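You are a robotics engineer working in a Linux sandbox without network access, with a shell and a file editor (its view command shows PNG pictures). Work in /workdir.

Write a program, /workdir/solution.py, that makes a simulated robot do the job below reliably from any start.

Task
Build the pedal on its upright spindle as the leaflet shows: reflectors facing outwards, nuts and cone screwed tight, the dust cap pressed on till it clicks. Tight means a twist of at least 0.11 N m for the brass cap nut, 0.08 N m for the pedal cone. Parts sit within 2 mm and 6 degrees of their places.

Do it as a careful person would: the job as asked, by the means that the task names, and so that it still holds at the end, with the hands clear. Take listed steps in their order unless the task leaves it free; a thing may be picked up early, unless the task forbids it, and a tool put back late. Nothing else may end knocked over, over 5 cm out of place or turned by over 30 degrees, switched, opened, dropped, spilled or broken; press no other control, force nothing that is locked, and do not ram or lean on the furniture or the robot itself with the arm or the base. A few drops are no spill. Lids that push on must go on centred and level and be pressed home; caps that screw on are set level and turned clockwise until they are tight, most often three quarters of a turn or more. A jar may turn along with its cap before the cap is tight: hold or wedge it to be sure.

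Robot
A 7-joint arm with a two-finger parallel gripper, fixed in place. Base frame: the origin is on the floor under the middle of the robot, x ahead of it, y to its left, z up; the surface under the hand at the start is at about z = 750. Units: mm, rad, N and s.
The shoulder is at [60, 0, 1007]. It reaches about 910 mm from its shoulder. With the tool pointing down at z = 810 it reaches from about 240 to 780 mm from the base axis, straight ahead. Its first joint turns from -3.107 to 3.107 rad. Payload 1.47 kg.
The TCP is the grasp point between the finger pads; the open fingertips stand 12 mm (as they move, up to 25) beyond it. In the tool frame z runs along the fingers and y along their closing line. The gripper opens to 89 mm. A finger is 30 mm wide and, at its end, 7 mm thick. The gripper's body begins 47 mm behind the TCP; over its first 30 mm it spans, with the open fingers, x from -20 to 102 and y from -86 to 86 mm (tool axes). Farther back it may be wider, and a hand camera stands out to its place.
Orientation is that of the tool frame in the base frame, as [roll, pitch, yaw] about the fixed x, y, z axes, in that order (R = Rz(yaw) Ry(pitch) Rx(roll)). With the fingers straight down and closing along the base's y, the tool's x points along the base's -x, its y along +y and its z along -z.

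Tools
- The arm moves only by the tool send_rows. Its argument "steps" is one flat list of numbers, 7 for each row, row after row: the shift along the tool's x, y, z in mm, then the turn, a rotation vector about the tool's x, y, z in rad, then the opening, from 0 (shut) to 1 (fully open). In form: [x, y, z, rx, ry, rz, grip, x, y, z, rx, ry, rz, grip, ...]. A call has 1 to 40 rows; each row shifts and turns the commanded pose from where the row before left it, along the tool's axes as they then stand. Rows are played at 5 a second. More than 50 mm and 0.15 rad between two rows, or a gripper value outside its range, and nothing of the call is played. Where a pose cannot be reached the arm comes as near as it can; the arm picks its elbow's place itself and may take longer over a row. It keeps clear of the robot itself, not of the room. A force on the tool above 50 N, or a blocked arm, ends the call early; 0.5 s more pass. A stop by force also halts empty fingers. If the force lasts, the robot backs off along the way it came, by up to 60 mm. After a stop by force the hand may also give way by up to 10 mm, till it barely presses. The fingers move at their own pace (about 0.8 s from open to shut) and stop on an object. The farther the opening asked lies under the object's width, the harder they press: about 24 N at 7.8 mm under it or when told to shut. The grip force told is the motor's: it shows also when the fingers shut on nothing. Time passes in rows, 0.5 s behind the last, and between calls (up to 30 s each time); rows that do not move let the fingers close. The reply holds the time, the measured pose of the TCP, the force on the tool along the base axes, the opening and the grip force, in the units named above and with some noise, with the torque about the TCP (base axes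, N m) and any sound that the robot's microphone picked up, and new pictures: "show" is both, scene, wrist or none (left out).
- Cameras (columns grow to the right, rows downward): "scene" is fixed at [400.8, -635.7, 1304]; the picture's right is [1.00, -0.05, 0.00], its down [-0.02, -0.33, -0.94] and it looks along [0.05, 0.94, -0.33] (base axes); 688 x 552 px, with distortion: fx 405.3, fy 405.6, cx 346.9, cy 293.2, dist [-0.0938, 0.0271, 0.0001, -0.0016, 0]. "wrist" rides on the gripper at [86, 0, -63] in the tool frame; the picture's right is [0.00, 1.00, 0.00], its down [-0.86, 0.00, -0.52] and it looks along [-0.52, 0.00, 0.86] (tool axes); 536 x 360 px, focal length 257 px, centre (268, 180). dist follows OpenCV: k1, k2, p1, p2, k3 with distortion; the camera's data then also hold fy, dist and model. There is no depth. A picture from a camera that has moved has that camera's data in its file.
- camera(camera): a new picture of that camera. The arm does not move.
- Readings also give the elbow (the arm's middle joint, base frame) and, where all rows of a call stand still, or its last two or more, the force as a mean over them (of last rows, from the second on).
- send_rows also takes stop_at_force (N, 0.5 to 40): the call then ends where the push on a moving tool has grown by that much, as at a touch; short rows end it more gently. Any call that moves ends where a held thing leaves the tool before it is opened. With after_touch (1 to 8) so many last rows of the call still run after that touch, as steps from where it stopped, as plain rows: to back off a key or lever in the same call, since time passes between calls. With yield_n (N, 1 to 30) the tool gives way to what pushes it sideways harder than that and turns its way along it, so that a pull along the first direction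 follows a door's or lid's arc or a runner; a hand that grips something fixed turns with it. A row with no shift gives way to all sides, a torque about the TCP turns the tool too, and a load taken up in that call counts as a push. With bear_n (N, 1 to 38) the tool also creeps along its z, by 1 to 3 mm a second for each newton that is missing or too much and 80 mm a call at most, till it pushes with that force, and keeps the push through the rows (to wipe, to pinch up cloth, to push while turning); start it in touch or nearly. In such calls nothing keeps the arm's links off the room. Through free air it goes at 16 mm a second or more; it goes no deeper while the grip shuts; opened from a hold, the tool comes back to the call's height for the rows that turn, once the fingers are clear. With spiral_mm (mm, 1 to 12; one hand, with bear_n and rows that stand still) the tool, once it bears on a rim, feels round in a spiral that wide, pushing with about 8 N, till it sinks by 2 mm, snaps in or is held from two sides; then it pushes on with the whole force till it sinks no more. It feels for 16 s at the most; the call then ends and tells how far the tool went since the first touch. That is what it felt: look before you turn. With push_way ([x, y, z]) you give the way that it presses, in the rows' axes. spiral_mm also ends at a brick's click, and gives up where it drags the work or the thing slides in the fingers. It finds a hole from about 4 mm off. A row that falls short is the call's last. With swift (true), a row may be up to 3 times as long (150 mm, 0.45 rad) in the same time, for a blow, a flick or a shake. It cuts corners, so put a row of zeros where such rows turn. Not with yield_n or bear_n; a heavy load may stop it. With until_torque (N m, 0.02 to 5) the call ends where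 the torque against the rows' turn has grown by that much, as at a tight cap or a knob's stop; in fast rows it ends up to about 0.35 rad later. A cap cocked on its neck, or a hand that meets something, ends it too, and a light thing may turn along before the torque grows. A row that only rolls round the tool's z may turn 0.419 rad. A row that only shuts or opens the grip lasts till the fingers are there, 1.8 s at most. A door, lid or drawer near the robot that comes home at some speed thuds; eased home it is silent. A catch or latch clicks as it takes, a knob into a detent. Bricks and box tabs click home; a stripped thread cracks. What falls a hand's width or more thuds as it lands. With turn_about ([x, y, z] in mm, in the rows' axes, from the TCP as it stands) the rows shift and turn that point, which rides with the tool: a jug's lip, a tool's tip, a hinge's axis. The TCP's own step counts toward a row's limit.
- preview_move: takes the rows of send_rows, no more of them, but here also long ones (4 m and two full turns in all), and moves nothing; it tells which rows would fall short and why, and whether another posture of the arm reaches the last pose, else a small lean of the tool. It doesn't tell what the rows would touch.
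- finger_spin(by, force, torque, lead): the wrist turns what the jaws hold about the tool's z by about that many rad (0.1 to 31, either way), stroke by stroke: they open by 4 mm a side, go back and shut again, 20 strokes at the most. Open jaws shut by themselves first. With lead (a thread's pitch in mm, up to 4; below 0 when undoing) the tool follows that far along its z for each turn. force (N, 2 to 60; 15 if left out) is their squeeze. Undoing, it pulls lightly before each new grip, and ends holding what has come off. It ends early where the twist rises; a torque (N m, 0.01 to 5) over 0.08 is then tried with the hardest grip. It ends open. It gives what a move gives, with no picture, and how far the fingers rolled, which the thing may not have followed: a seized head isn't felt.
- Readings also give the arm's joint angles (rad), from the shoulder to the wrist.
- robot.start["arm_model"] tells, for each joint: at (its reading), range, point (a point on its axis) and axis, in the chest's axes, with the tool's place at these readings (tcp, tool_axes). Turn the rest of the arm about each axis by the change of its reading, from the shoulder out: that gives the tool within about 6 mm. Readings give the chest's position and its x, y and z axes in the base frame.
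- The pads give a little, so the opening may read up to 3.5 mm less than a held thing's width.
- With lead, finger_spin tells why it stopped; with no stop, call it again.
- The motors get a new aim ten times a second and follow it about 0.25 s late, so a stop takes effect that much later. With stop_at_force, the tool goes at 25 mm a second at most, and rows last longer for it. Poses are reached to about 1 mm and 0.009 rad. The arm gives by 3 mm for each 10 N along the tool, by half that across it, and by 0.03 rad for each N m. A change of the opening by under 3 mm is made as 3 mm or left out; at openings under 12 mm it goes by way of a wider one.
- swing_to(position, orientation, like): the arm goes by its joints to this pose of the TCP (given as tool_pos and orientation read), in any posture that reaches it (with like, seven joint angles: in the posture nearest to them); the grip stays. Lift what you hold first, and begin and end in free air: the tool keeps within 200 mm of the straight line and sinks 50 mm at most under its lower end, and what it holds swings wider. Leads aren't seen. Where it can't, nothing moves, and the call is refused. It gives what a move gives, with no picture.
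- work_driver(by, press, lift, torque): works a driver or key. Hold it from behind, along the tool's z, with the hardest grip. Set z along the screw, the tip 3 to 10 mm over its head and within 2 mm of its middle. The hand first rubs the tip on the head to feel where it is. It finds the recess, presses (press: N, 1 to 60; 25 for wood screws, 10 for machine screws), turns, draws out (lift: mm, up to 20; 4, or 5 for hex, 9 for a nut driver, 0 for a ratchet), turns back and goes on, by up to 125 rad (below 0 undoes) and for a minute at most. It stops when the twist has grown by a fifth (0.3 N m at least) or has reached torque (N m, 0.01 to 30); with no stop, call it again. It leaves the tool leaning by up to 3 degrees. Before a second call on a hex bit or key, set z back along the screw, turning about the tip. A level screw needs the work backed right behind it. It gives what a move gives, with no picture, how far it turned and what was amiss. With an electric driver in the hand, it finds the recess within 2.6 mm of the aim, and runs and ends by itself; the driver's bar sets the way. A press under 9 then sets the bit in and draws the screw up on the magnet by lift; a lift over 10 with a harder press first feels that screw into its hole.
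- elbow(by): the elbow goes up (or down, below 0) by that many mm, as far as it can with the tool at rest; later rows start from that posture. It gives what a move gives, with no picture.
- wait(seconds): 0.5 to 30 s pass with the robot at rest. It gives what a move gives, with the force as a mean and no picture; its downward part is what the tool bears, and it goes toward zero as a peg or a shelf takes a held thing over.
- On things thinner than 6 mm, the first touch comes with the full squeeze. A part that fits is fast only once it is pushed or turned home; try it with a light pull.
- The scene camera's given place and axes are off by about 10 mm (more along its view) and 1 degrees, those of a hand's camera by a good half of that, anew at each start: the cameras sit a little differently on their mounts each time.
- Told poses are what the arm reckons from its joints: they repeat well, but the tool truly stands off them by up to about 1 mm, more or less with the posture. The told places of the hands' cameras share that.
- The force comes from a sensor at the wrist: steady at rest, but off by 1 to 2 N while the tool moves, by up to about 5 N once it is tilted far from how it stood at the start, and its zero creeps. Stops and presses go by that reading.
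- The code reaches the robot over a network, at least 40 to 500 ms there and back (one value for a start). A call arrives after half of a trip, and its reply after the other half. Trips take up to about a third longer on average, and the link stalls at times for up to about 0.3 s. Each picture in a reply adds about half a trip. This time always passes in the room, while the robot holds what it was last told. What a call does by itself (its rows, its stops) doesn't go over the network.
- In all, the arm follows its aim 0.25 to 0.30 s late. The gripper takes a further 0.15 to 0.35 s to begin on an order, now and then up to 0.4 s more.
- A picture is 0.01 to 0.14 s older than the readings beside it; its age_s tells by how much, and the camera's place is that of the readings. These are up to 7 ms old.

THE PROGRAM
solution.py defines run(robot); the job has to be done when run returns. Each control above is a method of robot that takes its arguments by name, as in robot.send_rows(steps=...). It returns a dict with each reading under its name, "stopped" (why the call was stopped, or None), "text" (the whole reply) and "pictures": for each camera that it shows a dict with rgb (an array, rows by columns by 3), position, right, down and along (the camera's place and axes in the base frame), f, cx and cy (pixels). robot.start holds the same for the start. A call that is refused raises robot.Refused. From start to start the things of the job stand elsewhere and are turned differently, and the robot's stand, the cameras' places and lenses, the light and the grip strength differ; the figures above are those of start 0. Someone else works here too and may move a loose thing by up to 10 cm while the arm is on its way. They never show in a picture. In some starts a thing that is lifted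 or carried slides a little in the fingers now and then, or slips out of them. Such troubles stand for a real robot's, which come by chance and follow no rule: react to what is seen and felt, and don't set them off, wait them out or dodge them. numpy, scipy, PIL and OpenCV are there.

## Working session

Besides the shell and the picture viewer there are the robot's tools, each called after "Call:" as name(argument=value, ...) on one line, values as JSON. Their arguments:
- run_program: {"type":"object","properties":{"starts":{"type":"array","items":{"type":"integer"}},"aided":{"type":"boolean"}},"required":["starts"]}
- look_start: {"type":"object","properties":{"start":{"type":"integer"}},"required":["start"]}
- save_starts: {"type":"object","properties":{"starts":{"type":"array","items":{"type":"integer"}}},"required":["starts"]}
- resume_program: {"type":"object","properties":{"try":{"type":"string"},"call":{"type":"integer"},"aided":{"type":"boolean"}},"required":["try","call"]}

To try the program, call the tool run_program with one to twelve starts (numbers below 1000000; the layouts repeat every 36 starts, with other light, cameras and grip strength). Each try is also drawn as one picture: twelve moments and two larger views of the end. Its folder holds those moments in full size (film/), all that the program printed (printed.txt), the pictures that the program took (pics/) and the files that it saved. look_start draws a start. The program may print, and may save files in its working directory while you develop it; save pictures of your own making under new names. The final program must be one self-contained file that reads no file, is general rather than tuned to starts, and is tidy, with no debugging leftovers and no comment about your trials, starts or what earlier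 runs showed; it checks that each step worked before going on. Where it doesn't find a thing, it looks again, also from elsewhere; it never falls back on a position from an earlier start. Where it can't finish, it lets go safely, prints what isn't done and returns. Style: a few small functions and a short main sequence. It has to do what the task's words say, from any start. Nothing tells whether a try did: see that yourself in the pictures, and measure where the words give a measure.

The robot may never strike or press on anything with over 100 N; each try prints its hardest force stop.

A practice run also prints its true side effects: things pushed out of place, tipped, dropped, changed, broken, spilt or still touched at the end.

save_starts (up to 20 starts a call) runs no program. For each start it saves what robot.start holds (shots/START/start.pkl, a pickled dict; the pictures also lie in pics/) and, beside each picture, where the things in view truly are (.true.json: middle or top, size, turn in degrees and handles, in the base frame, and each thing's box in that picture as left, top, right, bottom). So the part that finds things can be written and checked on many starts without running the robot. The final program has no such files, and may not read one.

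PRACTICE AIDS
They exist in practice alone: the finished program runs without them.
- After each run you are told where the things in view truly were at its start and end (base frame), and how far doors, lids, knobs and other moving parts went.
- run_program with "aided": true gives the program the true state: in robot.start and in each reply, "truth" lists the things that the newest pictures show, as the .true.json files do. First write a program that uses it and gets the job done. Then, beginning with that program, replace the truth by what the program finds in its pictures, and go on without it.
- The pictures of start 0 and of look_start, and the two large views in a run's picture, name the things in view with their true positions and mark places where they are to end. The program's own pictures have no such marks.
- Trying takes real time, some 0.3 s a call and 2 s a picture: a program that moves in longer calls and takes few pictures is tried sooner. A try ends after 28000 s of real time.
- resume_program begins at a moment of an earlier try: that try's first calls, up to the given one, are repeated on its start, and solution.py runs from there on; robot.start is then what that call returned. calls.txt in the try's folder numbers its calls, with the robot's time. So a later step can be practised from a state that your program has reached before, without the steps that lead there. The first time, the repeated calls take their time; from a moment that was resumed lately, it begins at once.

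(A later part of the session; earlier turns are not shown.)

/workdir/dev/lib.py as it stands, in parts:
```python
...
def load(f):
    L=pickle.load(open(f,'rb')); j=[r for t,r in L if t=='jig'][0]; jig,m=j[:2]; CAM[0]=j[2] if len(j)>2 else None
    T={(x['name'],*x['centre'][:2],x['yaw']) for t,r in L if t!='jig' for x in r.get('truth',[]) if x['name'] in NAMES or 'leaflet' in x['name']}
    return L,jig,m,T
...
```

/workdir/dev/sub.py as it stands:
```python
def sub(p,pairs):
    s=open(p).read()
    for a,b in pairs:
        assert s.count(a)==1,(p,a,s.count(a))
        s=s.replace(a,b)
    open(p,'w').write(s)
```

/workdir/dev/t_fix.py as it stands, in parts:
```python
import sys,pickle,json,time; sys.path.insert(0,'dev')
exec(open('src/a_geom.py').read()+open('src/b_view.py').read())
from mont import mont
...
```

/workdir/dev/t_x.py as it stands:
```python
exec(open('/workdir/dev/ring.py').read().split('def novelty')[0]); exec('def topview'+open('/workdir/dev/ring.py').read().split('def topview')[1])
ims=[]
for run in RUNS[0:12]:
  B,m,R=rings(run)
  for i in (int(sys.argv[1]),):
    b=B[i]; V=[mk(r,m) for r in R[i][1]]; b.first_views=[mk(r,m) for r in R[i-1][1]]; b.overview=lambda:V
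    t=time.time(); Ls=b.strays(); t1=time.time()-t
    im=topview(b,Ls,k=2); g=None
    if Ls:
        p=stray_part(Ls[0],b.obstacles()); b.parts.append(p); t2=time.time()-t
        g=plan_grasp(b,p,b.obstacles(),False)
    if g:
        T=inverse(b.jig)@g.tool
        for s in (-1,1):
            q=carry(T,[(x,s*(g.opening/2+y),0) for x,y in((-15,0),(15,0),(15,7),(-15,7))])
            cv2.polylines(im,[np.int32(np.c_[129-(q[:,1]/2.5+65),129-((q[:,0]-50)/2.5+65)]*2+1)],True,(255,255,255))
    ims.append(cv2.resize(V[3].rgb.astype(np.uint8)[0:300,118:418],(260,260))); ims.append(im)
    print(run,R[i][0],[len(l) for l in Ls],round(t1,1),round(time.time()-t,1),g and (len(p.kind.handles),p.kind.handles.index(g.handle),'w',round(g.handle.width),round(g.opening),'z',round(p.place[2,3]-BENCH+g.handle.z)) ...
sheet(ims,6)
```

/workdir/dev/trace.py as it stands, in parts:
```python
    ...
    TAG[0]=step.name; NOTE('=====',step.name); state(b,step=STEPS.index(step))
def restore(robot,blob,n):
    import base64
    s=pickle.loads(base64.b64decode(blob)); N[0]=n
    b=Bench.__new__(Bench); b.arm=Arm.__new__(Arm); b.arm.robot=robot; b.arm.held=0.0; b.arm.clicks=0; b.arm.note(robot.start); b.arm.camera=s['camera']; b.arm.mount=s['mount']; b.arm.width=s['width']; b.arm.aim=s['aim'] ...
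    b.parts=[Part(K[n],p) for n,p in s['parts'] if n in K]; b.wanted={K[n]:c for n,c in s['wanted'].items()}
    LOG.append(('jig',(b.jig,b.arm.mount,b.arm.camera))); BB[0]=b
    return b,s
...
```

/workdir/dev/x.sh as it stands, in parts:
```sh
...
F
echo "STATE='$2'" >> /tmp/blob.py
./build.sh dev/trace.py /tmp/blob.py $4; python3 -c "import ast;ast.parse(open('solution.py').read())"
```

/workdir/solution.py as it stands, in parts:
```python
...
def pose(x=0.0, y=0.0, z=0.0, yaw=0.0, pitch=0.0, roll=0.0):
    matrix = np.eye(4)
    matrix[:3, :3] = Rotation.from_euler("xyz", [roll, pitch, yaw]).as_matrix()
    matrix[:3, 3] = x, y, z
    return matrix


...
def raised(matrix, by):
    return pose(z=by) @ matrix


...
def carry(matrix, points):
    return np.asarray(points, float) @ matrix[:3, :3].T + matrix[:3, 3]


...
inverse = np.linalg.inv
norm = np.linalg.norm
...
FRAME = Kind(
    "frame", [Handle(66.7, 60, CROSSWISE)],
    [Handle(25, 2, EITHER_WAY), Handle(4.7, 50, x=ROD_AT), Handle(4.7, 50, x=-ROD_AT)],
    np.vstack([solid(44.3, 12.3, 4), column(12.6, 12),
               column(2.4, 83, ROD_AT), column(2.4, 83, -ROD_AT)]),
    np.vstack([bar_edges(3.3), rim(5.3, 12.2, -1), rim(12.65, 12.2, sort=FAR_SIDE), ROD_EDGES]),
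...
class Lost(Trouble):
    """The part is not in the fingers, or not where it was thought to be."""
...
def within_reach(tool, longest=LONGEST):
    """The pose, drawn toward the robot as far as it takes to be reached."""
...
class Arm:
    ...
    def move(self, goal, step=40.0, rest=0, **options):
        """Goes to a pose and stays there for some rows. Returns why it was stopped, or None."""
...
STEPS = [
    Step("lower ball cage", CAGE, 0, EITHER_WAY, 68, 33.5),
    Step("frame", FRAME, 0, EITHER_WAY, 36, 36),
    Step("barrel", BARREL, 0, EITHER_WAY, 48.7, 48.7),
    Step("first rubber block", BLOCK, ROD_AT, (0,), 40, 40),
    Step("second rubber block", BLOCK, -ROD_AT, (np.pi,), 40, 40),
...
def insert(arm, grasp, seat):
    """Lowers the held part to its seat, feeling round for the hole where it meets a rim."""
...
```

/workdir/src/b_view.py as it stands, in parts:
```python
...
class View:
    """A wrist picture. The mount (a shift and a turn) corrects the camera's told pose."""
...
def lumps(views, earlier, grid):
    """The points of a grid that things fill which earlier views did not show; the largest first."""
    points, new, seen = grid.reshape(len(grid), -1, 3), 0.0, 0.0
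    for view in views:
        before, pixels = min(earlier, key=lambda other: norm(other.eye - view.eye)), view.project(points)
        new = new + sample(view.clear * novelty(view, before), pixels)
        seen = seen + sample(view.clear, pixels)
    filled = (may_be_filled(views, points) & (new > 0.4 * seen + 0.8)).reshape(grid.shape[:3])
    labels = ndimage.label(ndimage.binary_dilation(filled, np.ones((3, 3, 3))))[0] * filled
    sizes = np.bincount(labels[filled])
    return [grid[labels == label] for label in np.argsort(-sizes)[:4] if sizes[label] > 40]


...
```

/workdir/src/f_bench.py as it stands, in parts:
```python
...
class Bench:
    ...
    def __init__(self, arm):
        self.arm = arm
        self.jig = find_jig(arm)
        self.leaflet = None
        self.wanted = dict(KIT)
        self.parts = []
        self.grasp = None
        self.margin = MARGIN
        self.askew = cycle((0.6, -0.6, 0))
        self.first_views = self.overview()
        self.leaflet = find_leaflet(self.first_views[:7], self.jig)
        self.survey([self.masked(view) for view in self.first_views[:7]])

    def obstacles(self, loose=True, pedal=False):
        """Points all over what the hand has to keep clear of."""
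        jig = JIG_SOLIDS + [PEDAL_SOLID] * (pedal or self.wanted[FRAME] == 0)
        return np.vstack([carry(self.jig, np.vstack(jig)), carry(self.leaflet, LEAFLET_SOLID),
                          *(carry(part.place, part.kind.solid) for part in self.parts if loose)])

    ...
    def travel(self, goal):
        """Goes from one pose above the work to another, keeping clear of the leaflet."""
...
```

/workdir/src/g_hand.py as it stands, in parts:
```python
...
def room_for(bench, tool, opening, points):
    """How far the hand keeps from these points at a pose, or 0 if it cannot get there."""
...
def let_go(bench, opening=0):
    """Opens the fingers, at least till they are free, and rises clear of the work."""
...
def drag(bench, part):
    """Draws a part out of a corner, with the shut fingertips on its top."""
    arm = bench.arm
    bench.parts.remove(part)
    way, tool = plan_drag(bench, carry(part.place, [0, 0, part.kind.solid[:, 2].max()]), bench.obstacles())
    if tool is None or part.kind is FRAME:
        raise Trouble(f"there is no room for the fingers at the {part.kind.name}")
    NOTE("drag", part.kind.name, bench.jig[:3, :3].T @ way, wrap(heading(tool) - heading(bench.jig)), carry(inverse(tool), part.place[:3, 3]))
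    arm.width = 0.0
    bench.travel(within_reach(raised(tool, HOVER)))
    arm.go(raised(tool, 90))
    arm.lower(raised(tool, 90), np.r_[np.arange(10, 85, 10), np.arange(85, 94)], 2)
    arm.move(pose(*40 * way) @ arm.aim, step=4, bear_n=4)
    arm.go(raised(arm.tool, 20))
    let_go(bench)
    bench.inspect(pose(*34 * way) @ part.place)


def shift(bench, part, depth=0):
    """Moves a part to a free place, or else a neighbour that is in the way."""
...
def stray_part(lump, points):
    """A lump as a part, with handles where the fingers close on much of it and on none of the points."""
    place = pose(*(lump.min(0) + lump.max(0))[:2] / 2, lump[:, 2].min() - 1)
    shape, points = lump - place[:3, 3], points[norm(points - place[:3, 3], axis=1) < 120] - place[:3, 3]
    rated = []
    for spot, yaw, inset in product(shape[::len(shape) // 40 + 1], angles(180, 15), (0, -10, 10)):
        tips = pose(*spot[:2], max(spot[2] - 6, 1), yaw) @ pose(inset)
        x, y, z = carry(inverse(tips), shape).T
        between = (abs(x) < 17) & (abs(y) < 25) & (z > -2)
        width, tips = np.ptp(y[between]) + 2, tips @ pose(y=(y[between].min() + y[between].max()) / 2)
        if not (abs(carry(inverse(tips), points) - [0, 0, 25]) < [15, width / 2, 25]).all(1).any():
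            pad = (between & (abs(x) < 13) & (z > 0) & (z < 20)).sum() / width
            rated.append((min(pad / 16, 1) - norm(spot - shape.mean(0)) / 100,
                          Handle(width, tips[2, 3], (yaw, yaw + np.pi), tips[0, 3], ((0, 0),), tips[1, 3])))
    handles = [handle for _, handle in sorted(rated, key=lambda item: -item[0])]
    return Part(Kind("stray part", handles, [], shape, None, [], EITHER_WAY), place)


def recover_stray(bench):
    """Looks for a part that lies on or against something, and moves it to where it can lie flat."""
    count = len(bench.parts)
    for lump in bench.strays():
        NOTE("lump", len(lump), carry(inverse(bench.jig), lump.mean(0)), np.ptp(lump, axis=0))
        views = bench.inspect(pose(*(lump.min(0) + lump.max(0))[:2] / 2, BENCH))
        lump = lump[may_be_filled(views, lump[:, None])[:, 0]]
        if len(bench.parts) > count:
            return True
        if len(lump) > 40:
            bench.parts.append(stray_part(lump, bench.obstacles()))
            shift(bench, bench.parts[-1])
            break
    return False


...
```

View /workdir/pics/a.png

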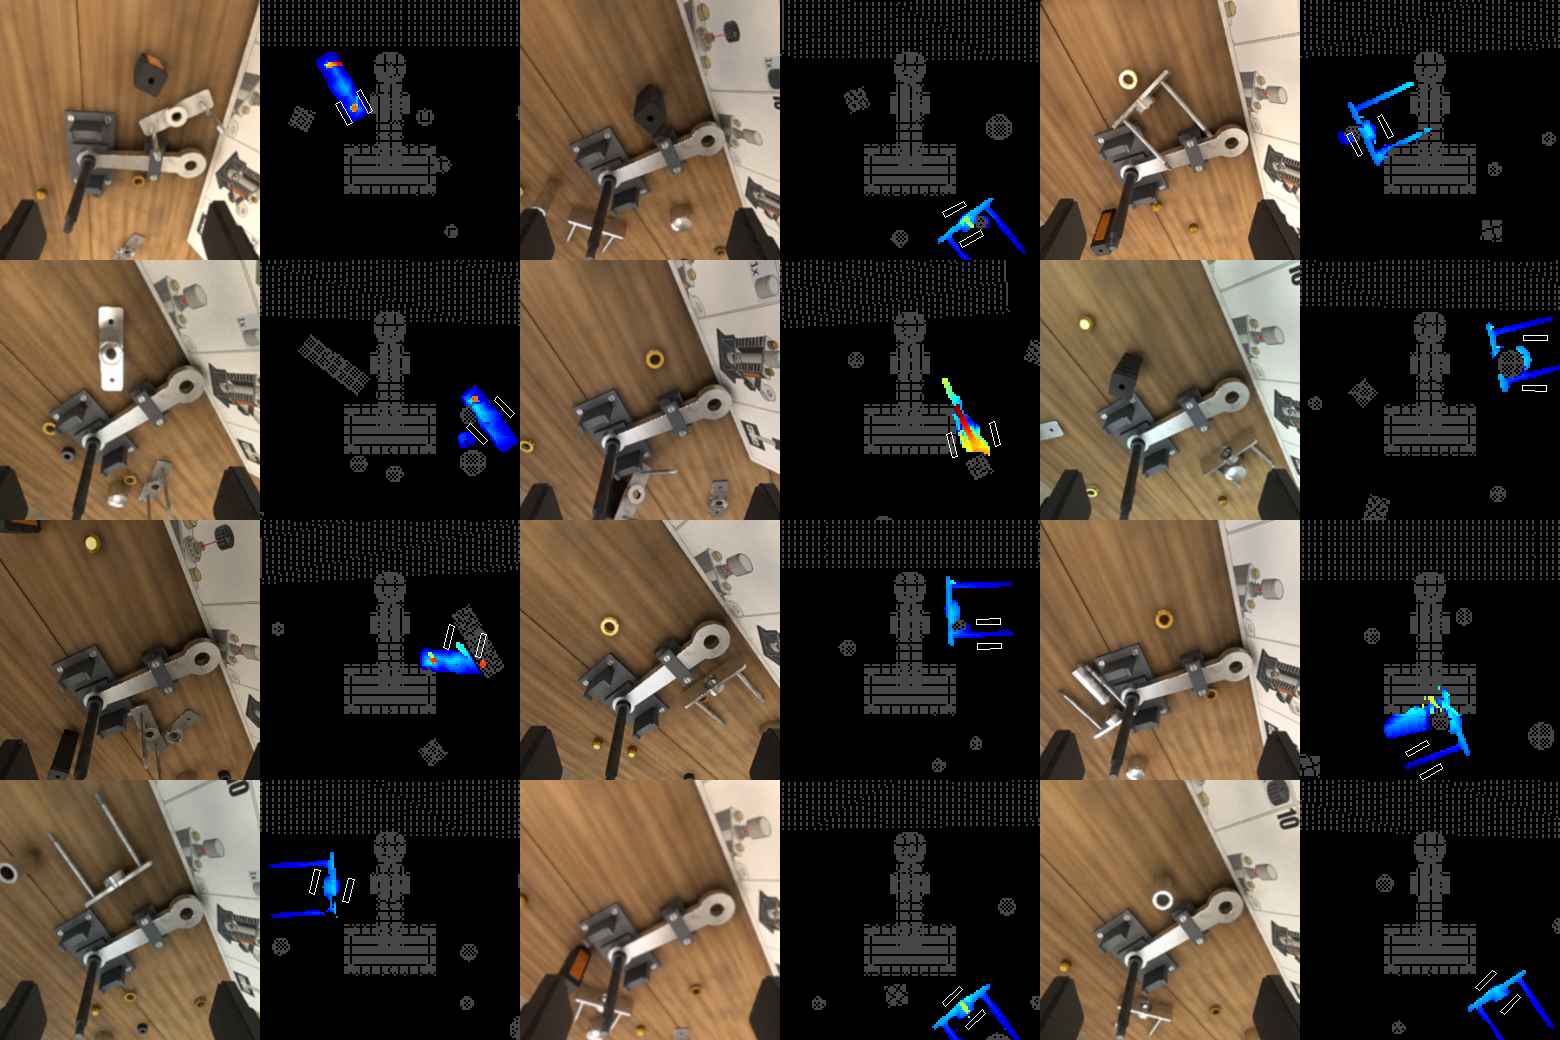

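```bash
cd /workdir && sed -i 's/for run in RUNS\[0:12\]:/for run,I in [(r,i) for r in RUNS for i in (2,3,4)][int(sys.argv[1])::2]:/; s/for i in (int(sys.argv\[1\]),):/for i in (I,):/; s/(260,260))); ims.append(im)/(200,200))); ims.append(im[30:230,30:230])/; s/\[0:300,118:418\]/[40:240,168:368]/; s/sheet(ims,6)/sheet(ims,8); import shutil; shutil.copy("pics\/a.png","pics\/a%s.png"%sys.argv[1])/' dev/t_x.py && (python3 dev/t_x.py 0 > /tmp/o0 2>&1; cut -c1-200 /tmp/o0| tail -18)
```

```text
049_start200 ring2 end plate [1274] 2.3 10.9 (326, 281, 'w', 49, 63, 'z', 28)
049_start200 ring4 cap nut [336] 2.3 5.1 (684, 17, 'w', 20, 34, 'z', 32)
049_start201 ring3 barrel [678] 2.2 8.9 (782, 54, 'w', 28, 42, 'z', 38)
049_start202 ring2 end plate [4233] 2.3 14.0 (1006, 9, 'w', 36, 50, 'z', 32)
049_start202 ring4 rubber block [4354] 2.3 14.6 (721, 26, 'w', 43, 57, 'z', 48)
049_start203 ring3 end plate [2111] 2.2 9.0 (1177, 7, 'w', 35, 49, 'z', 1)
049_start205 ring2 end plate [2737] 2.2 15.1 (476, 191, 'w', 51, 65, 'z', 10)
049_start205 ring4 cap nut [280] 2.2 21.3 (678, 590, 'w', 20, 28, 'z', 10)
049_start206 ring3 barrel [1804] 2.1 17.3 (292, 247, 'w', 35, 43, 'z', 20)
049_start207 ring2 end plate [] 2.4 2.4 None
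049_start207 ring4 dust cap [1546] 1.9 9.1 (324, 313, 'w', 36, 50, 'z', 32)
049_start209 ring3 rubber block [5467, 55, 42] 2.2 26.6 (875, 197, 'w', 50, 64, 'z', 38)
049_start211 ring2 dust cap [2164] 2.0 12.7 (325, 261, 'w', 34, 48, 'z', 35)
049_start211 ring4 barrel [] 2.1 2.1 None
049_start213 ring3 barrel [1773] 2.0 11.9 (410, 298, 'w', 22, 36, 'z', 35)
049_start214 ring2 cap nut [343] 2.1 7.7 (407, 299, 'w', 18, 32, 'z', 38)
049_start214 ring4 cone [362, 353] 2.2 6.1 (175, 118, 'w', 15, 29, 'z', 40)
049_start215 ring3 end plate [2574] 2.1 11.4 (1236, 25, 'w', 34, 48, 'z', 1)
```

View /workdir/pics/a0.png

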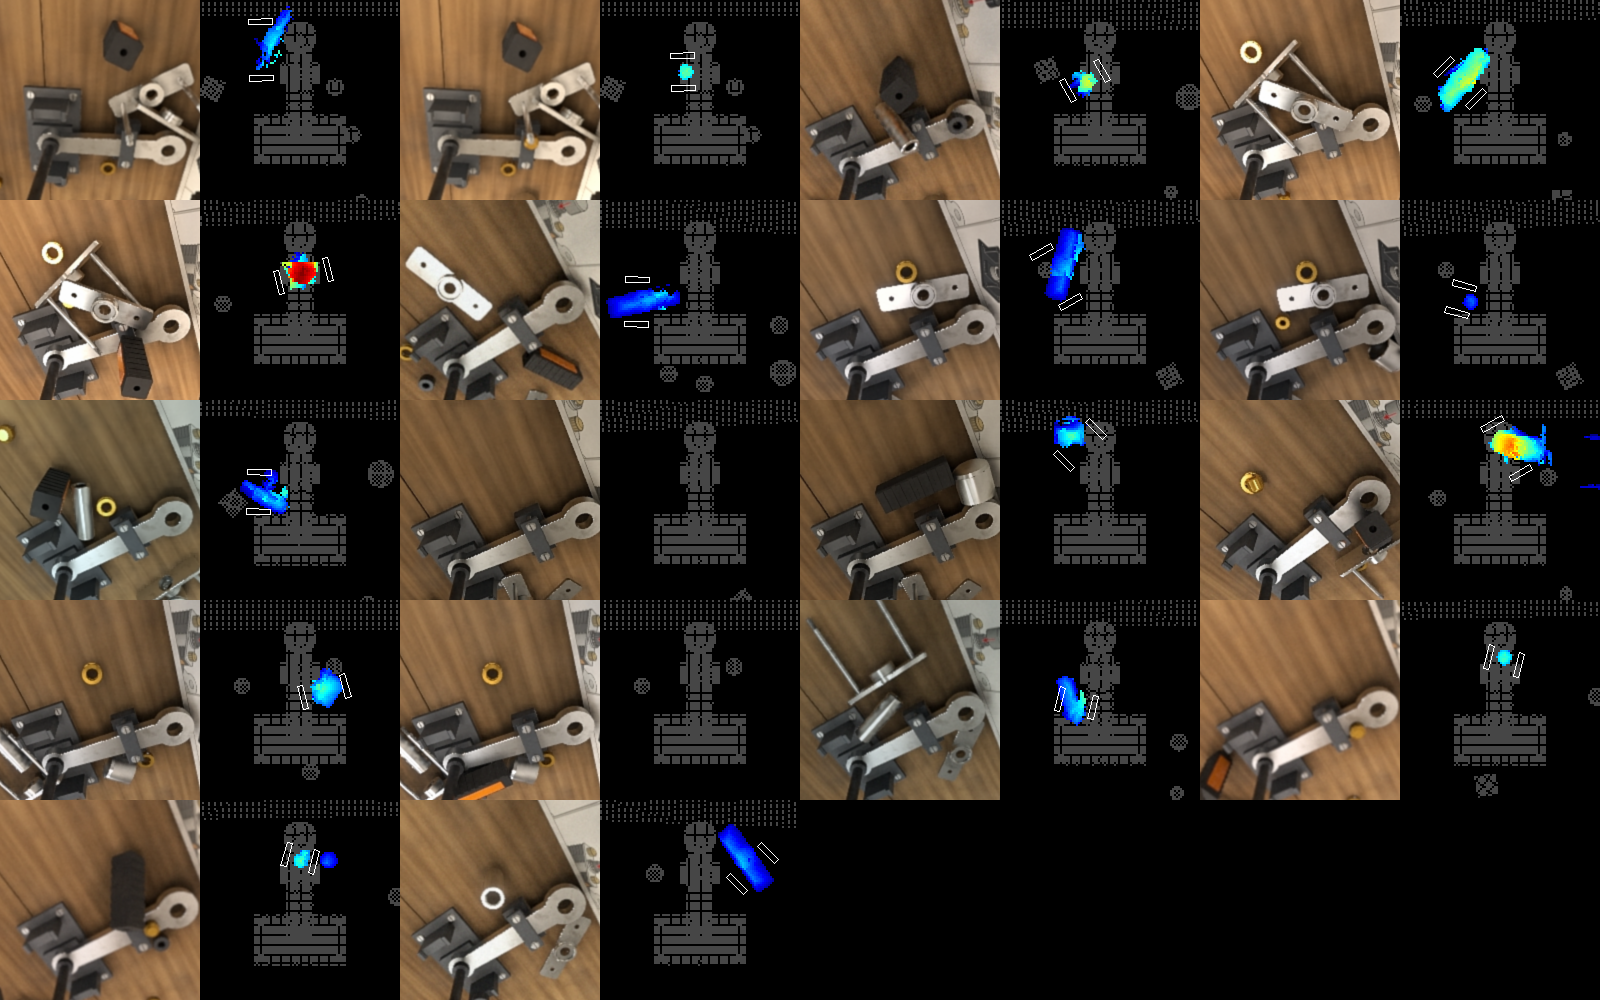

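```bash
cd /workdir && cat > /tmp/e.py <<'E'
import sys; sys.path.insert(0,'/workdir/dev')
from sub import sub
sub('src/b_view.py',[("0.4 * seen + 0.8","0.5 * seen + 0.6")])
sub('src/f_bench.py',[('''        self.askew = cycle((0.6, -0.6, 0))
''','''        self.askew = cycle((0.6, -0.6, 0))
        self.remedies = cycle((shift, drag))
''')])
sub('src/g_hand.py',[('''        if not (abs(carry(inverse(tips), points) - [0, 0, 25]) < [15, width / 2, 25]).all(1).any():
            pad = (between & (abs(x) < 13) & (z > 0) & (z < 20)).sum() / width
''','''        pad = (between & (abs(x) < 13) & (z > 0) & (z < 20)).sum() / width
        if pad > 4 and not (abs(carry(inverse(tips), points) - [0, 0, 25]) < [15, width / 2, 25]).all(1).any():
'''),("            shift(bench, bench.parts[-1])\n","            next(bench.remedies)(bench, bench.parts[-1])\n"),
("np.arange(85, 94)], 2)","np.arange(85, 114)], 2)")])
sub('dev/trace.py',[("b.askew=cycle((0,.6,-.6))","b.askew=cycle((.6,-.6,0)); b.remedies=cycle((shift,drag)); b.first_views=first_views(s)"),
("def restore(robot,blob,n):","""def first_views(s):
    import os
    f=globals().get('FIRST')
    if not f or not os.path.exists(f): return []
    rs=[r for t,r in pickle.load(open(f,'rb')) if t.startswith('find') and ('sweep' in t or 'overview' in t)][:12]
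    return [View(r,s['camera'],s['mount']) for r in rs]
def restore(robot,blob,n):""")])
sub('dev/x.sh',[('''echo "STATE='$2'"''','''echo "STATE='$2'; FIRST='/workdir/runs/$1/log.pkl'"''')])
E
python3 /tmp/e.py; python3 dev/t_x.py 0 2>&1 | cut -c1-200 | tail -18
cat > dev/exp_stress.py <<'E'

def dump_near(b,kind,rng):
    arm=b.arm; g=b.grasp
    for _ in range(3000):
        if kind is FRAME: p=pose(rng.uniform(-30,130),rng.choice([-1,1])*rng.uniform(20,70),rng.uniform(30,70),rng.uniform(0,6.28))@pose(pitch=rng.uniform(-.3,.3),roll=rng.uniform(-.6,.6))
        else: p=pose(rng.uniform(-30,135),rng.uniform(-55,55),rng.uniform(12,70),rng.uniform(0,6.28))@pose(pitch=rng.uniform(-.3,.3),roll=rng.uniform(-.3,.3))
        pl=b.jig@p; tool=pl@inverse(g.hold); pts=b.obstacles()
        d=norm(carry(pl,kind.solid)[::5,None]-pts[norm(pts-pl[:3,3],axis=1)<130][None,::2],axis=2).min()
        if 5<d<(12 if kind is FRAME else 25) and room_for(b,tool,g.opening,pts)>6: break
    else: return
    b.travel(within_reach(raised(tool,150-p[2,3])))
    arm.move(tool,stop_at_force=4)
    let_go(b,g.opening)
    raise Lost("PRACTICE DROP "+kind.name)
_seat=seat_part; PLAN=[]
def seat_part(b,step,grasp):
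    if not PLAN:
        rng=np.random.default_rng(int(abs(b.jig[0,3])*1000)%99991); PLAN.extend([rng,{1,*rng.permutation([0,2,3,4,5,6,7,8,9,10])[:2].tolist()}])
    if STEPS.index(step) in PLAN[1]:
        PLAN[1].remove(STEPS.index(step)); dump_near(b,step.kind,PLAN[0])
    _seat(b,step,grasp)
E
./build.sh dev/trace.py dev/exp_stress.py && python3 -c "import ast;ast.parse(open('solution.py').read())"
```

```text
049_start200 ring2 end plate [1013] 2.7 11.5 (184, 173, 'w', 16, 30, 'z', 30)
049_start200 ring4 cap nut [298] 2.9 6.1 (246, 14, 'w', 20, 34, 'z', 32)
049_start201 ring3 barrel [580] 2.5 6.9 (385, 5, 'w', 19, 33, 'z', 40)
049_start202 ring2 end plate [3796] 2.6 13.0 (949, 1, 'w', 37, 51, 'z', 22)
049_start202 ring4 rubber block [3671] 2.4 12.7 (843, 0, 'w', 36, 50, 'z', 50)
049_start203 ring3 end plate [1912] 2.3 8.3 (1131, 1, 'w', 32, 46, 'z', 8)
049_start205 ring2 end plate [2572] 2.5 14.2 (324, 301, 'w', 51, 65, 'z', 20)
049_start205 ring4 cap nut [269] 2.3 20.7 (630, 575, 'w', 20, 25, 'z', 10)
049_start206 ring3 barrel [1655] 2.3 16.9 (298, 211, 'w', 34, 42, 'z', 18)
049_start207 ring2 end plate [] 2.2 2.2 None
049_start207 ring4 dust cap [1081] 1.8 6.9 (120, 108, 'w', 24, 32, 'z', 28)
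049_start209 ring3 rubber block [4995, 47] 2.1 18.1 (696, 17, 'w', 46, 60, 'z', 35)
049_start211 ring2 dust cap [2063] 2.2 11.6 (301, 282, 'w', 30, 44, 'z', 35)
049_start211 ring4 barrel [] 2.0 2.1 None
049_start213 ring3 barrel [1594] 1.8 14.7 (346, 299, 'w', 43, 57, 'z', 10)
049_start214 ring2 cap nut [308, 44] 2.2 6.6 None
049_start214 ring4 cone [349, 305] 2.0 9.4 (621, 46, 'w', 20, 34, 'z', 1)
049_start215 ring3 end plate [2549] 2.0 9.5 (1177, 7, 'w', 34, 48, 'z', 8)
```

Call:
run_program(starts=[200,201,202,203,205,206,207,209,211,213,214,215], aided=true)

```text
start 200: the program ran to its end; ended at 1849 s after 652 calls; force stops 0; side effects: none; picture: runs/050_start200/film.png
truly, at the start (base frame, mm): pedal ball cage middle [497.0, 645.0, 753.0], turned 68.0 degrees; pedal frame middle [389.0, 331.0, 791.0], turned -123.0 degrees; pedal barrel middle [363.0, 568.0, 778.0], turned -130.0 degrees; rubber pedal block middle [554.0, 330.0, 783.0], turned 68.0 degrees; rubber pedal block middle [544.0, 484.0, 783.0], turned 56.0 degrees; pedal end plate middle [548.0, 16.0, 756.0], turned 62.0 degrees; pedal ball cage middle [556.0, 176.0, 753.0], turned -78.0 degrees; brass cap nut middle [362.0, -69.0, 756.0], turned 49.0 degrees; brass cap nut middle [413.0, 143.0, 756.0], turned 66.0 degrees; pedal cone middle [497.0, 154.0, 755.0], turned 77.0 degrees; pedal dust cap middle [361.0, 23.0, 766.0], turned 63.0 degrees
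truly, at the end (base frame, mm): pedal frame middle [490.0, 220.0, 827.0], turned 89.0 degrees; rubber pedal block middle [490.0, 252.0, 823.0], turned 90.0 degrees; rubber pedal block middle [490.0, 188.0, 823.0], turned -90.0 degrees; pedal end plate middle [490.0, 220.0, 862.0], turned 89.0 degrees; brass cap nut middle [490.0, 189.0, 866.0], turned 145.0 degrees; brass cap nut middle [491.0, 251.0, 866.0], turned -33.0 degrees; pedal dust cap middle [490.0, 220.0, 876.0], turned 153.0 degrees; pedal leaflet middle [748.0, 258.0, 883.0], turned -90.0 degrees
truly, parts that move: light switch rocker turns from -7 (shut) to 7 (open) degrees: 7 at the start, 7 to 7 on the way, 7 at the end
[130] Looking again: PRACTICE DROP ball cage.
[211] Looking again: PRACTICE DROP frame.
[534] Looking again: PRACTICE DROP ball cage.
[649] The pedal is built.

start 201: the program did not end by itself; ended at 420 s after 163 calls; force stops 0; side effects: none; picture: runs/050_start201/film.png
truly, at the start (base frame, mm): pedal ball cage middle [321.0, 248.0, 753.0], turned -127.0 degrees; pedal frame middle [224.0, 392.0, 791.0], turned 11.0 degrees; pedal barrel middle [369.0, 274.0, 778.0], turned -110.0 degrees; rubber pedal block middle [386.0, 597.0, 783.0], turned 78.0 degrees; rubber pedal block middle [453.0, 434.0, 783.0], turned -116.0 degrees; pedal end plate middle [701.0, 169.0, 756.0], turned 30.0 degrees; pedal ball cage middle [658.0, 223.0, 753.0], turned -116.0 degrees; brass cap nut middle [556.0, 48.0, 756.0], turned 112.0 degrees; brass cap nut middle [455.0, 216.0, 756.0], turned 57.0 degrees; pedal cone middle [613.0, 171.0, 755.0], turned -103.0 degrees; pedal dust cap middle [555.0, 284.0, 766.0], turned -55.0 degrees; pedal leaflet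 middle [646.0, 458.0, 883.0], turned -46.0 degrees
truly, at the end (base frame, mm): pedal ball cage middle [439.0, 325.0, 787.0], turned 122.0 degrees; pedal frame middle [390.0, 444.0, 758.0], turned 2.0 degrees; pedal barrel middle [369.0, 274.0, 778.0], turned -110.0 degrees; rubber pedal block middle [386.0, 597.0, 783.0], turned 78.0 degrees; rubber pedal block middle [453.0, 434.0, 783.0], turned -116.0 degrees; pedal end plate middle [701.0, 169.0, 756.0], turned 30.0 degrees; brass cap nut middle [556.0, 48.0, 756.0], turned 112.0 degrees; brass cap nut middle [455.0, 216.0, 756.0], turned 57.0 degrees; pedal cone middle [613.0, 171.0, 755.0], turned -103.0 degrees; pedal dust cap middle [555.0, 284.0, 766.0], turned -55.0 degrees; pedal leaflet middle [646.0, 458.0, 883.0], turned -46.0 degrees
[146] Looking again: the part slipped out of the fingers.

start 202: the program did not end by itself; ended at 1008 s after 377 calls; force stops 0; side effects: none; picture: runs/050_start202/film.png
truly, at the start (base frame, mm): pedal frame middle [355.0, 578.0, 791.0], turned 67.0 degrees; pedal barrel middle [236.0, 648.0, 778.0], turned -137.0 degrees; rubber pedal block middle [283.0, 534.0, 783.0], turned 121.0 degrees; rubber pedal block middle [440.0, 288.0, 783.0], turned 132.0 degrees; pedal end plate middle [598.0, 135.0, 756.0], turned -177.0 degrees; pedal ball cage middle [402.0, 496.0, 753.0], turned -148.0 degrees; brass cap nut middle [571.0, 319.0, 756.0], turned 93.0 degrees; brass cap nut middle [496.0, 340.0, 756.0], turned -87.0 degrees; pedal cone middle [694.0, 130.0, 755.0], turned 93.0 degrees; pedal dust cap middle [662.0, 223.0, 766.0], turned -86.0 degrees
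truly, at the end (base frame, mm): pedal frame middle [438.0, 396.0, 828.0], turned -45.0 degrees; pedal barrel middle [439.0, 396.0, 828.0], turned -76.0 degrees; rubber pedal block middle [527.0, 463.0, 809.0], turned 113.0 degrees; rubber pedal block middle [416.0, 419.0, 823.0], turned 135.0 degrees; pedal end plate middle [598.0, 135.0, 756.0], turned -177.0 degrees; brass cap nut middle [571.0, 319.0, 756.0], turned 93.0 degrees; brass cap nut middle [503.0, 219.0, 756.0], turned -39.0 degrees; pedal cone middle [694.0, 130.0, 755.0], turned 93.0 degrees; pedal dust cap middle [662.0, 223.0, 766.0], turned -86.0 degrees; pedal leaflet middle [614.0, 573.0, 883.0], turned -43.0 degrees
truly, parts that move: light switch rocker turns from -7 (shut) to 7 (open) degrees: 7 at the start, 7 to 7 on the way, 7 at the end
[181] Looking again: PRACTICE DROP frame.
[299] Looking again: PRACTICE DROP rubber block.

start 203: the program ran to its end; ended at 2638 s after 1015 calls; force stops 0; side effects: none; picture: runs/050_start203/film.png
truly, at the start (base frame, mm): pedal ball cage middle [451.0, 252.0, 753.0], turned -139.0 degrees; pedal frame middle [642.0, 253.0, 791.0], turned 158.0 degrees; pedal barrel middle [389.0, 410.0, 778.0], turned -40.0 degrees; rubber pedal block middle [300.0, 472.0, 783.0], turned 159.0 degrees; rubber pedal block middle [306.0, 297.0, 783.0], turned -59.0 degrees; pedal end plate middle [517.0, 361.0, 756.0], turned 98.0 degrees; pedal ball cage middle [592.0, 198.0, 753.0], turned 77.0 degrees; brass cap nut middle [732.0, 167.0, 756.0], turned 27.0 degrees; brass cap nut middle [577.0, 24.0, 756.0], turned 68.0 degrees; pedal cone middle [474.0, 212.0, 755.0], turned -168.0 degrees; pedal dust cap middle [554.0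, 152.0, 766.0], turned 78.0 degrees
truly, at the end (base frame, mm): pedal frame middle [509.0, 254.0, 827.0], turned -46.0 degrees; pedal barrel middle [509.0, 254.0, 827.0], turned -146.0 degrees; rubber pedal block middle [487.0, 277.0, 823.0], turned 135.0 degrees; rubber pedal block middle [531.0, 232.0, 823.0], turned -45.0 degrees; pedal end plate middle [509.0, 254.0, 862.0], turned -46.0 degrees; brass cap nut middle [488.0, 277.0, 866.0], turned -36.0 degrees; brass cap nut middle [531.0, 232.0, 866.0], turned -180.0 degrees; pedal dust cap middle [509.0, 254.0, 876.0], turned -12.0 degrees; pedal leaflet middle [664.0, 440.0, 883.0], turned -47.0 degrees
truly, parts that move: light switch rocker turns from -7 (shut) to 7 (open) degrees: 7 at the start, 7 to 7 on the way, 7 at the end
[189] Looking again: PRACTICE DROP frame.
[334] Looking again: the frame was not found.
[429] Looking again: PRACTICE DROP rubber block.
[523] Looking again: the rubber block was not found.
[612] Looking again: the rubber block was not found.
[665] Looking again: PRACTICE DROP rubber block.
[1012] The pedal is built.

start 205: the simulator could not run this start; take another

start 206: the program ran to its end; ended at 1744 s after 690 calls; force stops 0; side effects: none; picture: runs/050_start206/film.png
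truly, at the start (base frame, mm): pedal ball cage middle [418.0, 158.0, 753.0], turned -39.0 degrees; pedal frame middle [314.0, 417.0, 791.0], turned 75.0 degrees; pedal barrel middle [204.0, 544.0, 778.0], turned 144.0 degrees; rubber pedal block middle [447.0, 382.0, 783.0], turned -3.0 degrees; rubber pedal block middle [143.0, 422.0, 783.0], turned 166.0 degrees; pedal end plate middle [330.0, 252.0, 756.0], turned -151.0 degrees; pedal ball cage middle [677.0, 100.0, 753.0], turned -46.0 degrees; brass cap nut middle [632.0, 190.0, 756.0], turned -92.0 degrees; brass cap nut middle [395.0, 414.0, 756.0], turned 162.0 degrees; pedal cone middle [478.0, 173.0, 755.0], turned -7.0 degrees; pedal dust cap middle [603.0, 278.0, 766.0], turned -101.0 degrees
truly, at the end (base frame, mm): pedal frame middle [474.0, 290.0, 827.0], turned 135.0 degrees; rubber pedal block middle [452.0, 312.0, 823.0], turned 135.0 degrees; rubber pedal block middle [496.0, 268.0, 823.0], turned -45.0 degrees; pedal end plate middle [474.0, 290.0, 862.0], turned 134.0 degrees; brass cap nut middle [496.0, 268.0, 866.0], turned 13.0 degrees; brass cap nut middle [452.0, 312.0, 866.0], turned 60.0 degrees; pedal dust cap middle [474.0, 290.0, 876.0], turned -146.0 degrees; pedal leaflet middle [653.0, 470.0, 883.0], turned -45.0 degrees
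[177] Looking again: PRACTICE DROP frame.
[279] Looking again: PRACTICE DROP rubber block.
[567] Looking again: PRACTICE DROP ball cage.
[687] The pedal is built.

start 207: the program did not end by itself; ended at 430 s after 174 calls; force stops 0; side effects: none; picture: runs/050_start207/film.png
truly, at the start (base frame, mm): pedal ball cage middle [191.0, 574.0, 753.0], turned -128.0 degrees; pedal frame middle [490.0, 136.0, 791.0], turned 82.0 degrees; pedal barrel middle [307.0, 574.0, 778.0], turned -80.0 degrees; rubber pedal block middle [299.0, 443.0, 783.0], turned 21.0 degrees; rubber pedal block middle [386.0, 197.0, 783.0], turned -6.0 degrees; pedal end plate middle [523.0, 255.0, 756.0], turned 74.0 degrees; pedal ball cage middle [214.0, 370.0, 753.0], turned 0.0 degrees; brass cap nut middle [565.0, 95.0, 756.0], turned 135.0 degrees; brass cap nut middle [358.0, 443.0, 756.0], turned -72.0 degrees; pedal cone middle [643.0, 194.0, 755.0], turned -50.0 degrees; pedal dust cap middle [588.0, 166.0, 766.0], turned -127.0 degrees; pedal leaflet middle [609.0, 429.0, 883.0], turned -42.0 degrees
truly, at the end (base frame, mm): pedal ball cage middle [191.0, 574.0, 753.0], turned -128.0 degrees; pedal frame middle [515.0, 306.0, 759.0], turned 130.0 degrees; pedal barrel middle [307.0, 574.0, 778.0], turned -80.0 degrees; rubber pedal block middle [299.0, 443.0, 783.0], turned 21.0 degrees; rubber pedal block middle [386.0, 197.0, 783.0], turned -6.0 degrees; pedal end plate middle [524.0, 255.0, 756.0], turned 74.0 degrees; pedal ball cage middle [403.0, 290.0, 787.0], turned -104.0 degrees; brass cap nut middle [358.0, 443.0, 756.0], turned -72.0 degrees; pedal cone middle [643.0, 194.0, 755.0], turned -50.0 degrees; pedal dust cap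 middle [588.0, 166.0, 766.0], turned -127.0 degrees
[155] Looking again: PRACTICE DROP frame.

start 209: the program ran to its end; ended at 1792 s after 735 calls; force stops 0; side effects: none; picture: runs/050_start209/film.png
truly, at the start (base frame, mm): pedal ball cage middle [491.0, 276.0, 753.0], turned -41.0 degrees; pedal frame middle [359.0, 198.0, 791.0], turned -130.0 degrees; pedal barrel middle [306.0, 471.0, 778.0], turned -124.0 degrees; rubber pedal block middle [245.0, 275.0, 783.0], turned 54.0 degrees; rubber pedal block middle [360.0, 354.0, 783.0], turned -4.0 degrees; pedal end plate middle [635.0, -86.0, 756.0], turned -105.0 degrees; pedal ball cage middle [607.0, 196.0, 753.0], turned -74.0 degrees; brass cap nut middle [468.0, 92.0, 756.0], turned -24.0 degrees; brass cap nut middle [520.0, 78.0, 756.0], turned -152.0 degrees; pedal cone middle [620.0, 16.0, 755.0], turned -59.0 degrees; pedal dust cap middle [719.0, 137.0, 766.0], turned 103.0 degrees; pedal leaflet middle [689.0, 363.0, 883.0], turned -45.0 degrees
truly, at the end (base frame, mm): pedal frame middle [509.0, 184.0, 827.0], turned 134.0 degrees; rubber pedal block middle [487.0, 206.0, 823.0], turned 134.0 degrees; pedal end plate middle [509.0, 184.0, 862.0], turned 134.0 degrees; brass cap nut middle [488.0, 206.0, 866.0], turned -92.0 degrees; brass cap nut middle [531.0, 162.0, 866.0], turned -31.0 degrees; pedal dust cap middle [509.0, 184.0, 876.0], turned 149.0 degrees; pedal leaflet middle [689.0, 363.0, 883.0], turned -45.0 degrees
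truly, parts that move: light switch rocker turns from -7 (shut) to 7 (open) degrees: 7 at the start, 7 to 7 on the way, 7 at the end
[138] Looking again: PRACTICE DROP ball cage.
[219] Looking again: PRACTICE DROP frame.
[419] Looking again: the part is no longer where it stood.
[604] Looking again: PRACTICE DROP dust cap.
[732] The pedal is built.

start 211: the simulator could not run this start; take another

start 213: the simulator could not run this start; take another

start 214: the program ran to its end; ended at 1757 s after 654 calls; force stops 0; side effects: none; picture: runs/050_start214/film.png
truly, at the start (base frame, mm): pedal ball cage middle [598.0, 242.0, 753.0], turned 96.0 degrees; pedal frame middle [543.0, 209.0, 791.0], turned 115.0 degrees; pedal barrel middle [403.0, 151.0, 778.0], turned 175.0 degrees; rubber pedal block middle [422.0, 262.0, 783.0], turned 55.0 degrees; rubber pedal block middle [285.0, 539.0, 783.0], turned 15.0 degrees; pedal end plate middle [623.0, 109.0, 756.0], turned -70.0 degrees; pedal ball cage middle [709.0, 53.0, 753.0], turned 58.0 degrees; brass cap nut middle [540.0, 131.0, 756.0], turned 115.0 degrees; brass cap nut middle [346.0, 323.0, 756.0], turned 111.0 degrees; pedal cone middle [482.0, 60.0, 755.0], turned -35.0 degrees; pedal dust cap middle [467.0, 127.0, 766.0], turned 178.0 degrees
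truly, at the end (base frame, mm): pedal frame middle [474.0, 290.0, 827.0], turned -46.0 degrees; pedal barrel middle [474.0, 290.0, 827.0], turned 100.0 degrees; rubber pedal block middle [452.0, 313.0, 823.0], turned 135.0 degrees; rubber pedal block middle [495.0, 267.0, 823.0], turned -46.0 degrees; pedal end plate middle [474.0, 290.0, 862.0], turned -46.0 degrees; pedal ball cage middle [709.0, 53.0, 753.0], turned 58.0 degrees; brass cap nut middle [452.0, 312.0, 866.0], turned 50.0 degrees; brass cap nut middle [407.0, 319.0, 757.0], turned 151.0 degrees; pedal cone middle [482.0, 60.0, 755.0], turned -35.0 degrees; pedal dust cap middle [467.0, 127.0, 766.0], turned 178.0 degrees; pedal leaflet middle [644.0, 482.0, 883.0], turned -44.0 degrees
[164] Looking again: the part slipped out of the fingers.
[209] Looking again: PRACTICE DROP frame.
[329] Looking again: the frame was not found.
[419] Looking again: the part slipped out of the fingers.
[485] Looking again: the part is no longer where it stood.
[524] Looking again: PRACTICE DROP cap nut.
[625] Looking again: the part slipped out of the fingers.
[651] Stopped: there is no room for the fingers at the lying cap nut. Not done: second cap nut, upper ball cage, cone, dust cap.

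start 215: the program ran to its end; ended at 1842 s after 748 calls; force stops 0; side effects: none; picture: runs/050_start215/film.png
truly, at the start (base frame, mm): pedal ball cage middle [379.0, 273.0, 753.0], turned -77.0 degrees; pedal frame middle [213.0, 542.0, 791.0], turned -8.0 degrees; pedal barrel middle [563.0, 389.0, 778.0], turned -165.0 degrees; rubber pedal block middle [356.0, 492.0, 783.0], turned -128.0 degrees; rubber pedal block middle [285.0, 370.0, 783.0], turned -5.0 degrees; pedal end plate middle [908.0, 22.0, 756.0], turned 43.0 degrees; pedal ball cage middle [682.0, 195.0, 753.0], turned 141.0 degrees; brass cap nut middle [448.0, 250.0, 756.0], turned 36.0 degrees; brass cap nut middle [448.0, 190.0, 756.0], turned -124.0 degrees; pedal cone middle [833.0, 114.0, 755.0], turned -147.0 degrees; pedal dust cap middle [766.0, 148.0, 766.0], turned -120.0 degrees; pedal leaflet middle [741.0, 442.0, 883.0], turned -47.0 degrees
truly, at the end (base frame, mm): pedal frame middle [544.0, 290.0, 827.0], turned 134.0 degrees; rubber pedal block middle [567.0, 268.0, 823.0], turned -46.0 degrees; rubber pedal block middle [522.0, 313.0, 823.0], turned 135.0 degrees; pedal end plate middle [545.0, 290.0, 862.0], turned -46.0 degrees; brass cap nut middle [523.0, 312.0, 866.0], turned -88.0 degrees; brass cap nut middle [566.0, 268.0, 866.0], turned -32.0 degrees; pedal dust cap middle [545.0, 290.0, 876.0], turned 165.0 degrees; pedal leaflet middle [741.0, 442.0, 883.0], turned -47.0 degrees
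[152] Looking again: PRACTICE DROP frame.
[267] Looking again: PRACTICE DROP rubber block.
[525] Looking again: PRACTICE DROP ball cage.
[560] Looking again: something was in the way of the fingers.
[745] The pedal is built.
```

```bash
cd /workdir && free -m; cat /sys/fs/cgroup/memory.max /sys/fs/cgroup/memory.peak /sys/fs/cgroup/memory.events 2>/dev/null; nproc; for s in 201 202 207; do ls runs/050_start$s | tr '\n' ' '; tail -n 2 runs/050_start$s/printed.txt | cut -c1-200; tail -n 2 runs/050_start$s/trace.txt | cut -c1-160; done; ls runs | grep 050; df -h /workdir | tail -1
```

```text
               total        used        free      shared  buff/cache   available
Mem:            3984         352        3462          13         413        3632
Swap:              0           0           0
2
calls.txt film film.png pics printed.txt solution.py state117.pkl state136.pkl trace.txt [146] Looking again: the part slipped out of the fingers.
161 travel<look<sweep 3  t388.1 r623 [  30.  -398.   317.4] y0.60 F [0.  1.7 0.1] Tz -0.1 w 56.9 0.0 lean 0.65 [-0.09  0.78 -0.07  0.78  0.7   1.56 -1.53] 
162 look<look<sweep 2 {'show': 'wrist'} t389.1 r625 [  28.7 -399.3  317.6] y0.60 F [0.4 1.8 0. ] Tz -0.08 w 56.9 0.0 lean 0.65 [-0.09  0.78 -0.07  0.78  0.7   1
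calls.txt film film.png pics printed.txt solution.py state124.pkl state146.pkl state248.pkl state267.pkl state287.pkl trace.txt [181] Looking again: PRACTICE DROP frame.
[299] Looking again: PRACTICE DROP rubber block.
376 straighten<travel<look 0  t1007.1 r1714 [  4.6  39.6 184.6] y2.42 F [0.6 0.5 0.1] Tz 0.03 w 88.8 0.2 
377 look<look<overview 2 {'show': 'wrist'} t1008.3 r1715 [  4.8  39.8 185.6] y2.42 F [ 0.4  0.4 -0.2] Tz 0.02 w 88.8 0.1 
calls.txt film film.png pics printed.txt solution.py state123.pkl state142.pkl trace.txt [155] Looking again: PRACTICE DROP frame.
173 travel<look<sweep 5  t429.0 r687 [178.7 325.7 337.3] y0.60 F [ 0.2 -0.4  0.8] Tz 0.0 w 80.9 0.0 
174 look<look<sweep 2 {'show': 'wrist'} t430.0 r688 [178.6 325.7 337.8] y0.60 F [-0.1 -0.4  0.9] Tz 0.0 w 80.9 0.1 
050_start200
050_start201
050_start202
050_start203
050_start205
050_start206
050_start207
050_start209
050_start211
050_start213
050_start214
050_start215
/dev/vda        252G   14G   68G  17% /
```

```bash
cd /workdir && (dmesg 2>/dev/null | grep -i -E "out of memory|oom-kill" | tail -5 | cut -c1-220); grep -n "maps\[\|\.rgb" src/*.py | cut -c1-170; for s in 205 211 213; do tail -n 1 runs/050_start$s/trace.txt | cut -c1-100; done
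```

```text
src/b_view.py:26:        self.rgb = cv2.GaussianBlur(picture["rgb"].astype(np.float32), (0, 0), 0.6)
src/b_view.py:27:        self.tone = np.log(self.rgb + 25)
src/b_view.py:28:        self.maps = materials(self.rgb)
src/b_view.py:29:        self.clear = np.ones(self.rgb.shape[:2], np.float32)
src/b_view.py:81:        total = total + share * sample(view.maps[material], pixels)
src/b_view.py:98:    return np.all([sample(cv2.erode(view.maps["wood"], None), view.project(points)) < 0.3
src/f_bench.py:100:    return max([sample(view.maps[material], view.project(face)).mean()
src/h_fit.py:161:    likeness = max(sample(view.maps[material], view.project(sign)).mean() for view in views)
164 look<look<sweep 2 {'show': 'wrist'} t387.2 r806 [124.  287.9 326. ] y0.60 F [ 0.1 -0.3  0.2] Tz 
140 look<look<sweep 2 {'show': 'wrist'} t413.4 r668 [  59.1 -424.5  317.6] y0.60 F [-0.2  0.1  0. ] 
160 look<look<sweep 2 {'show': 'wrist'} t425.9 r704 [123.8 287.2 326. ] y0.60 F [-0.5  1.3 -0.6] Tz 
```

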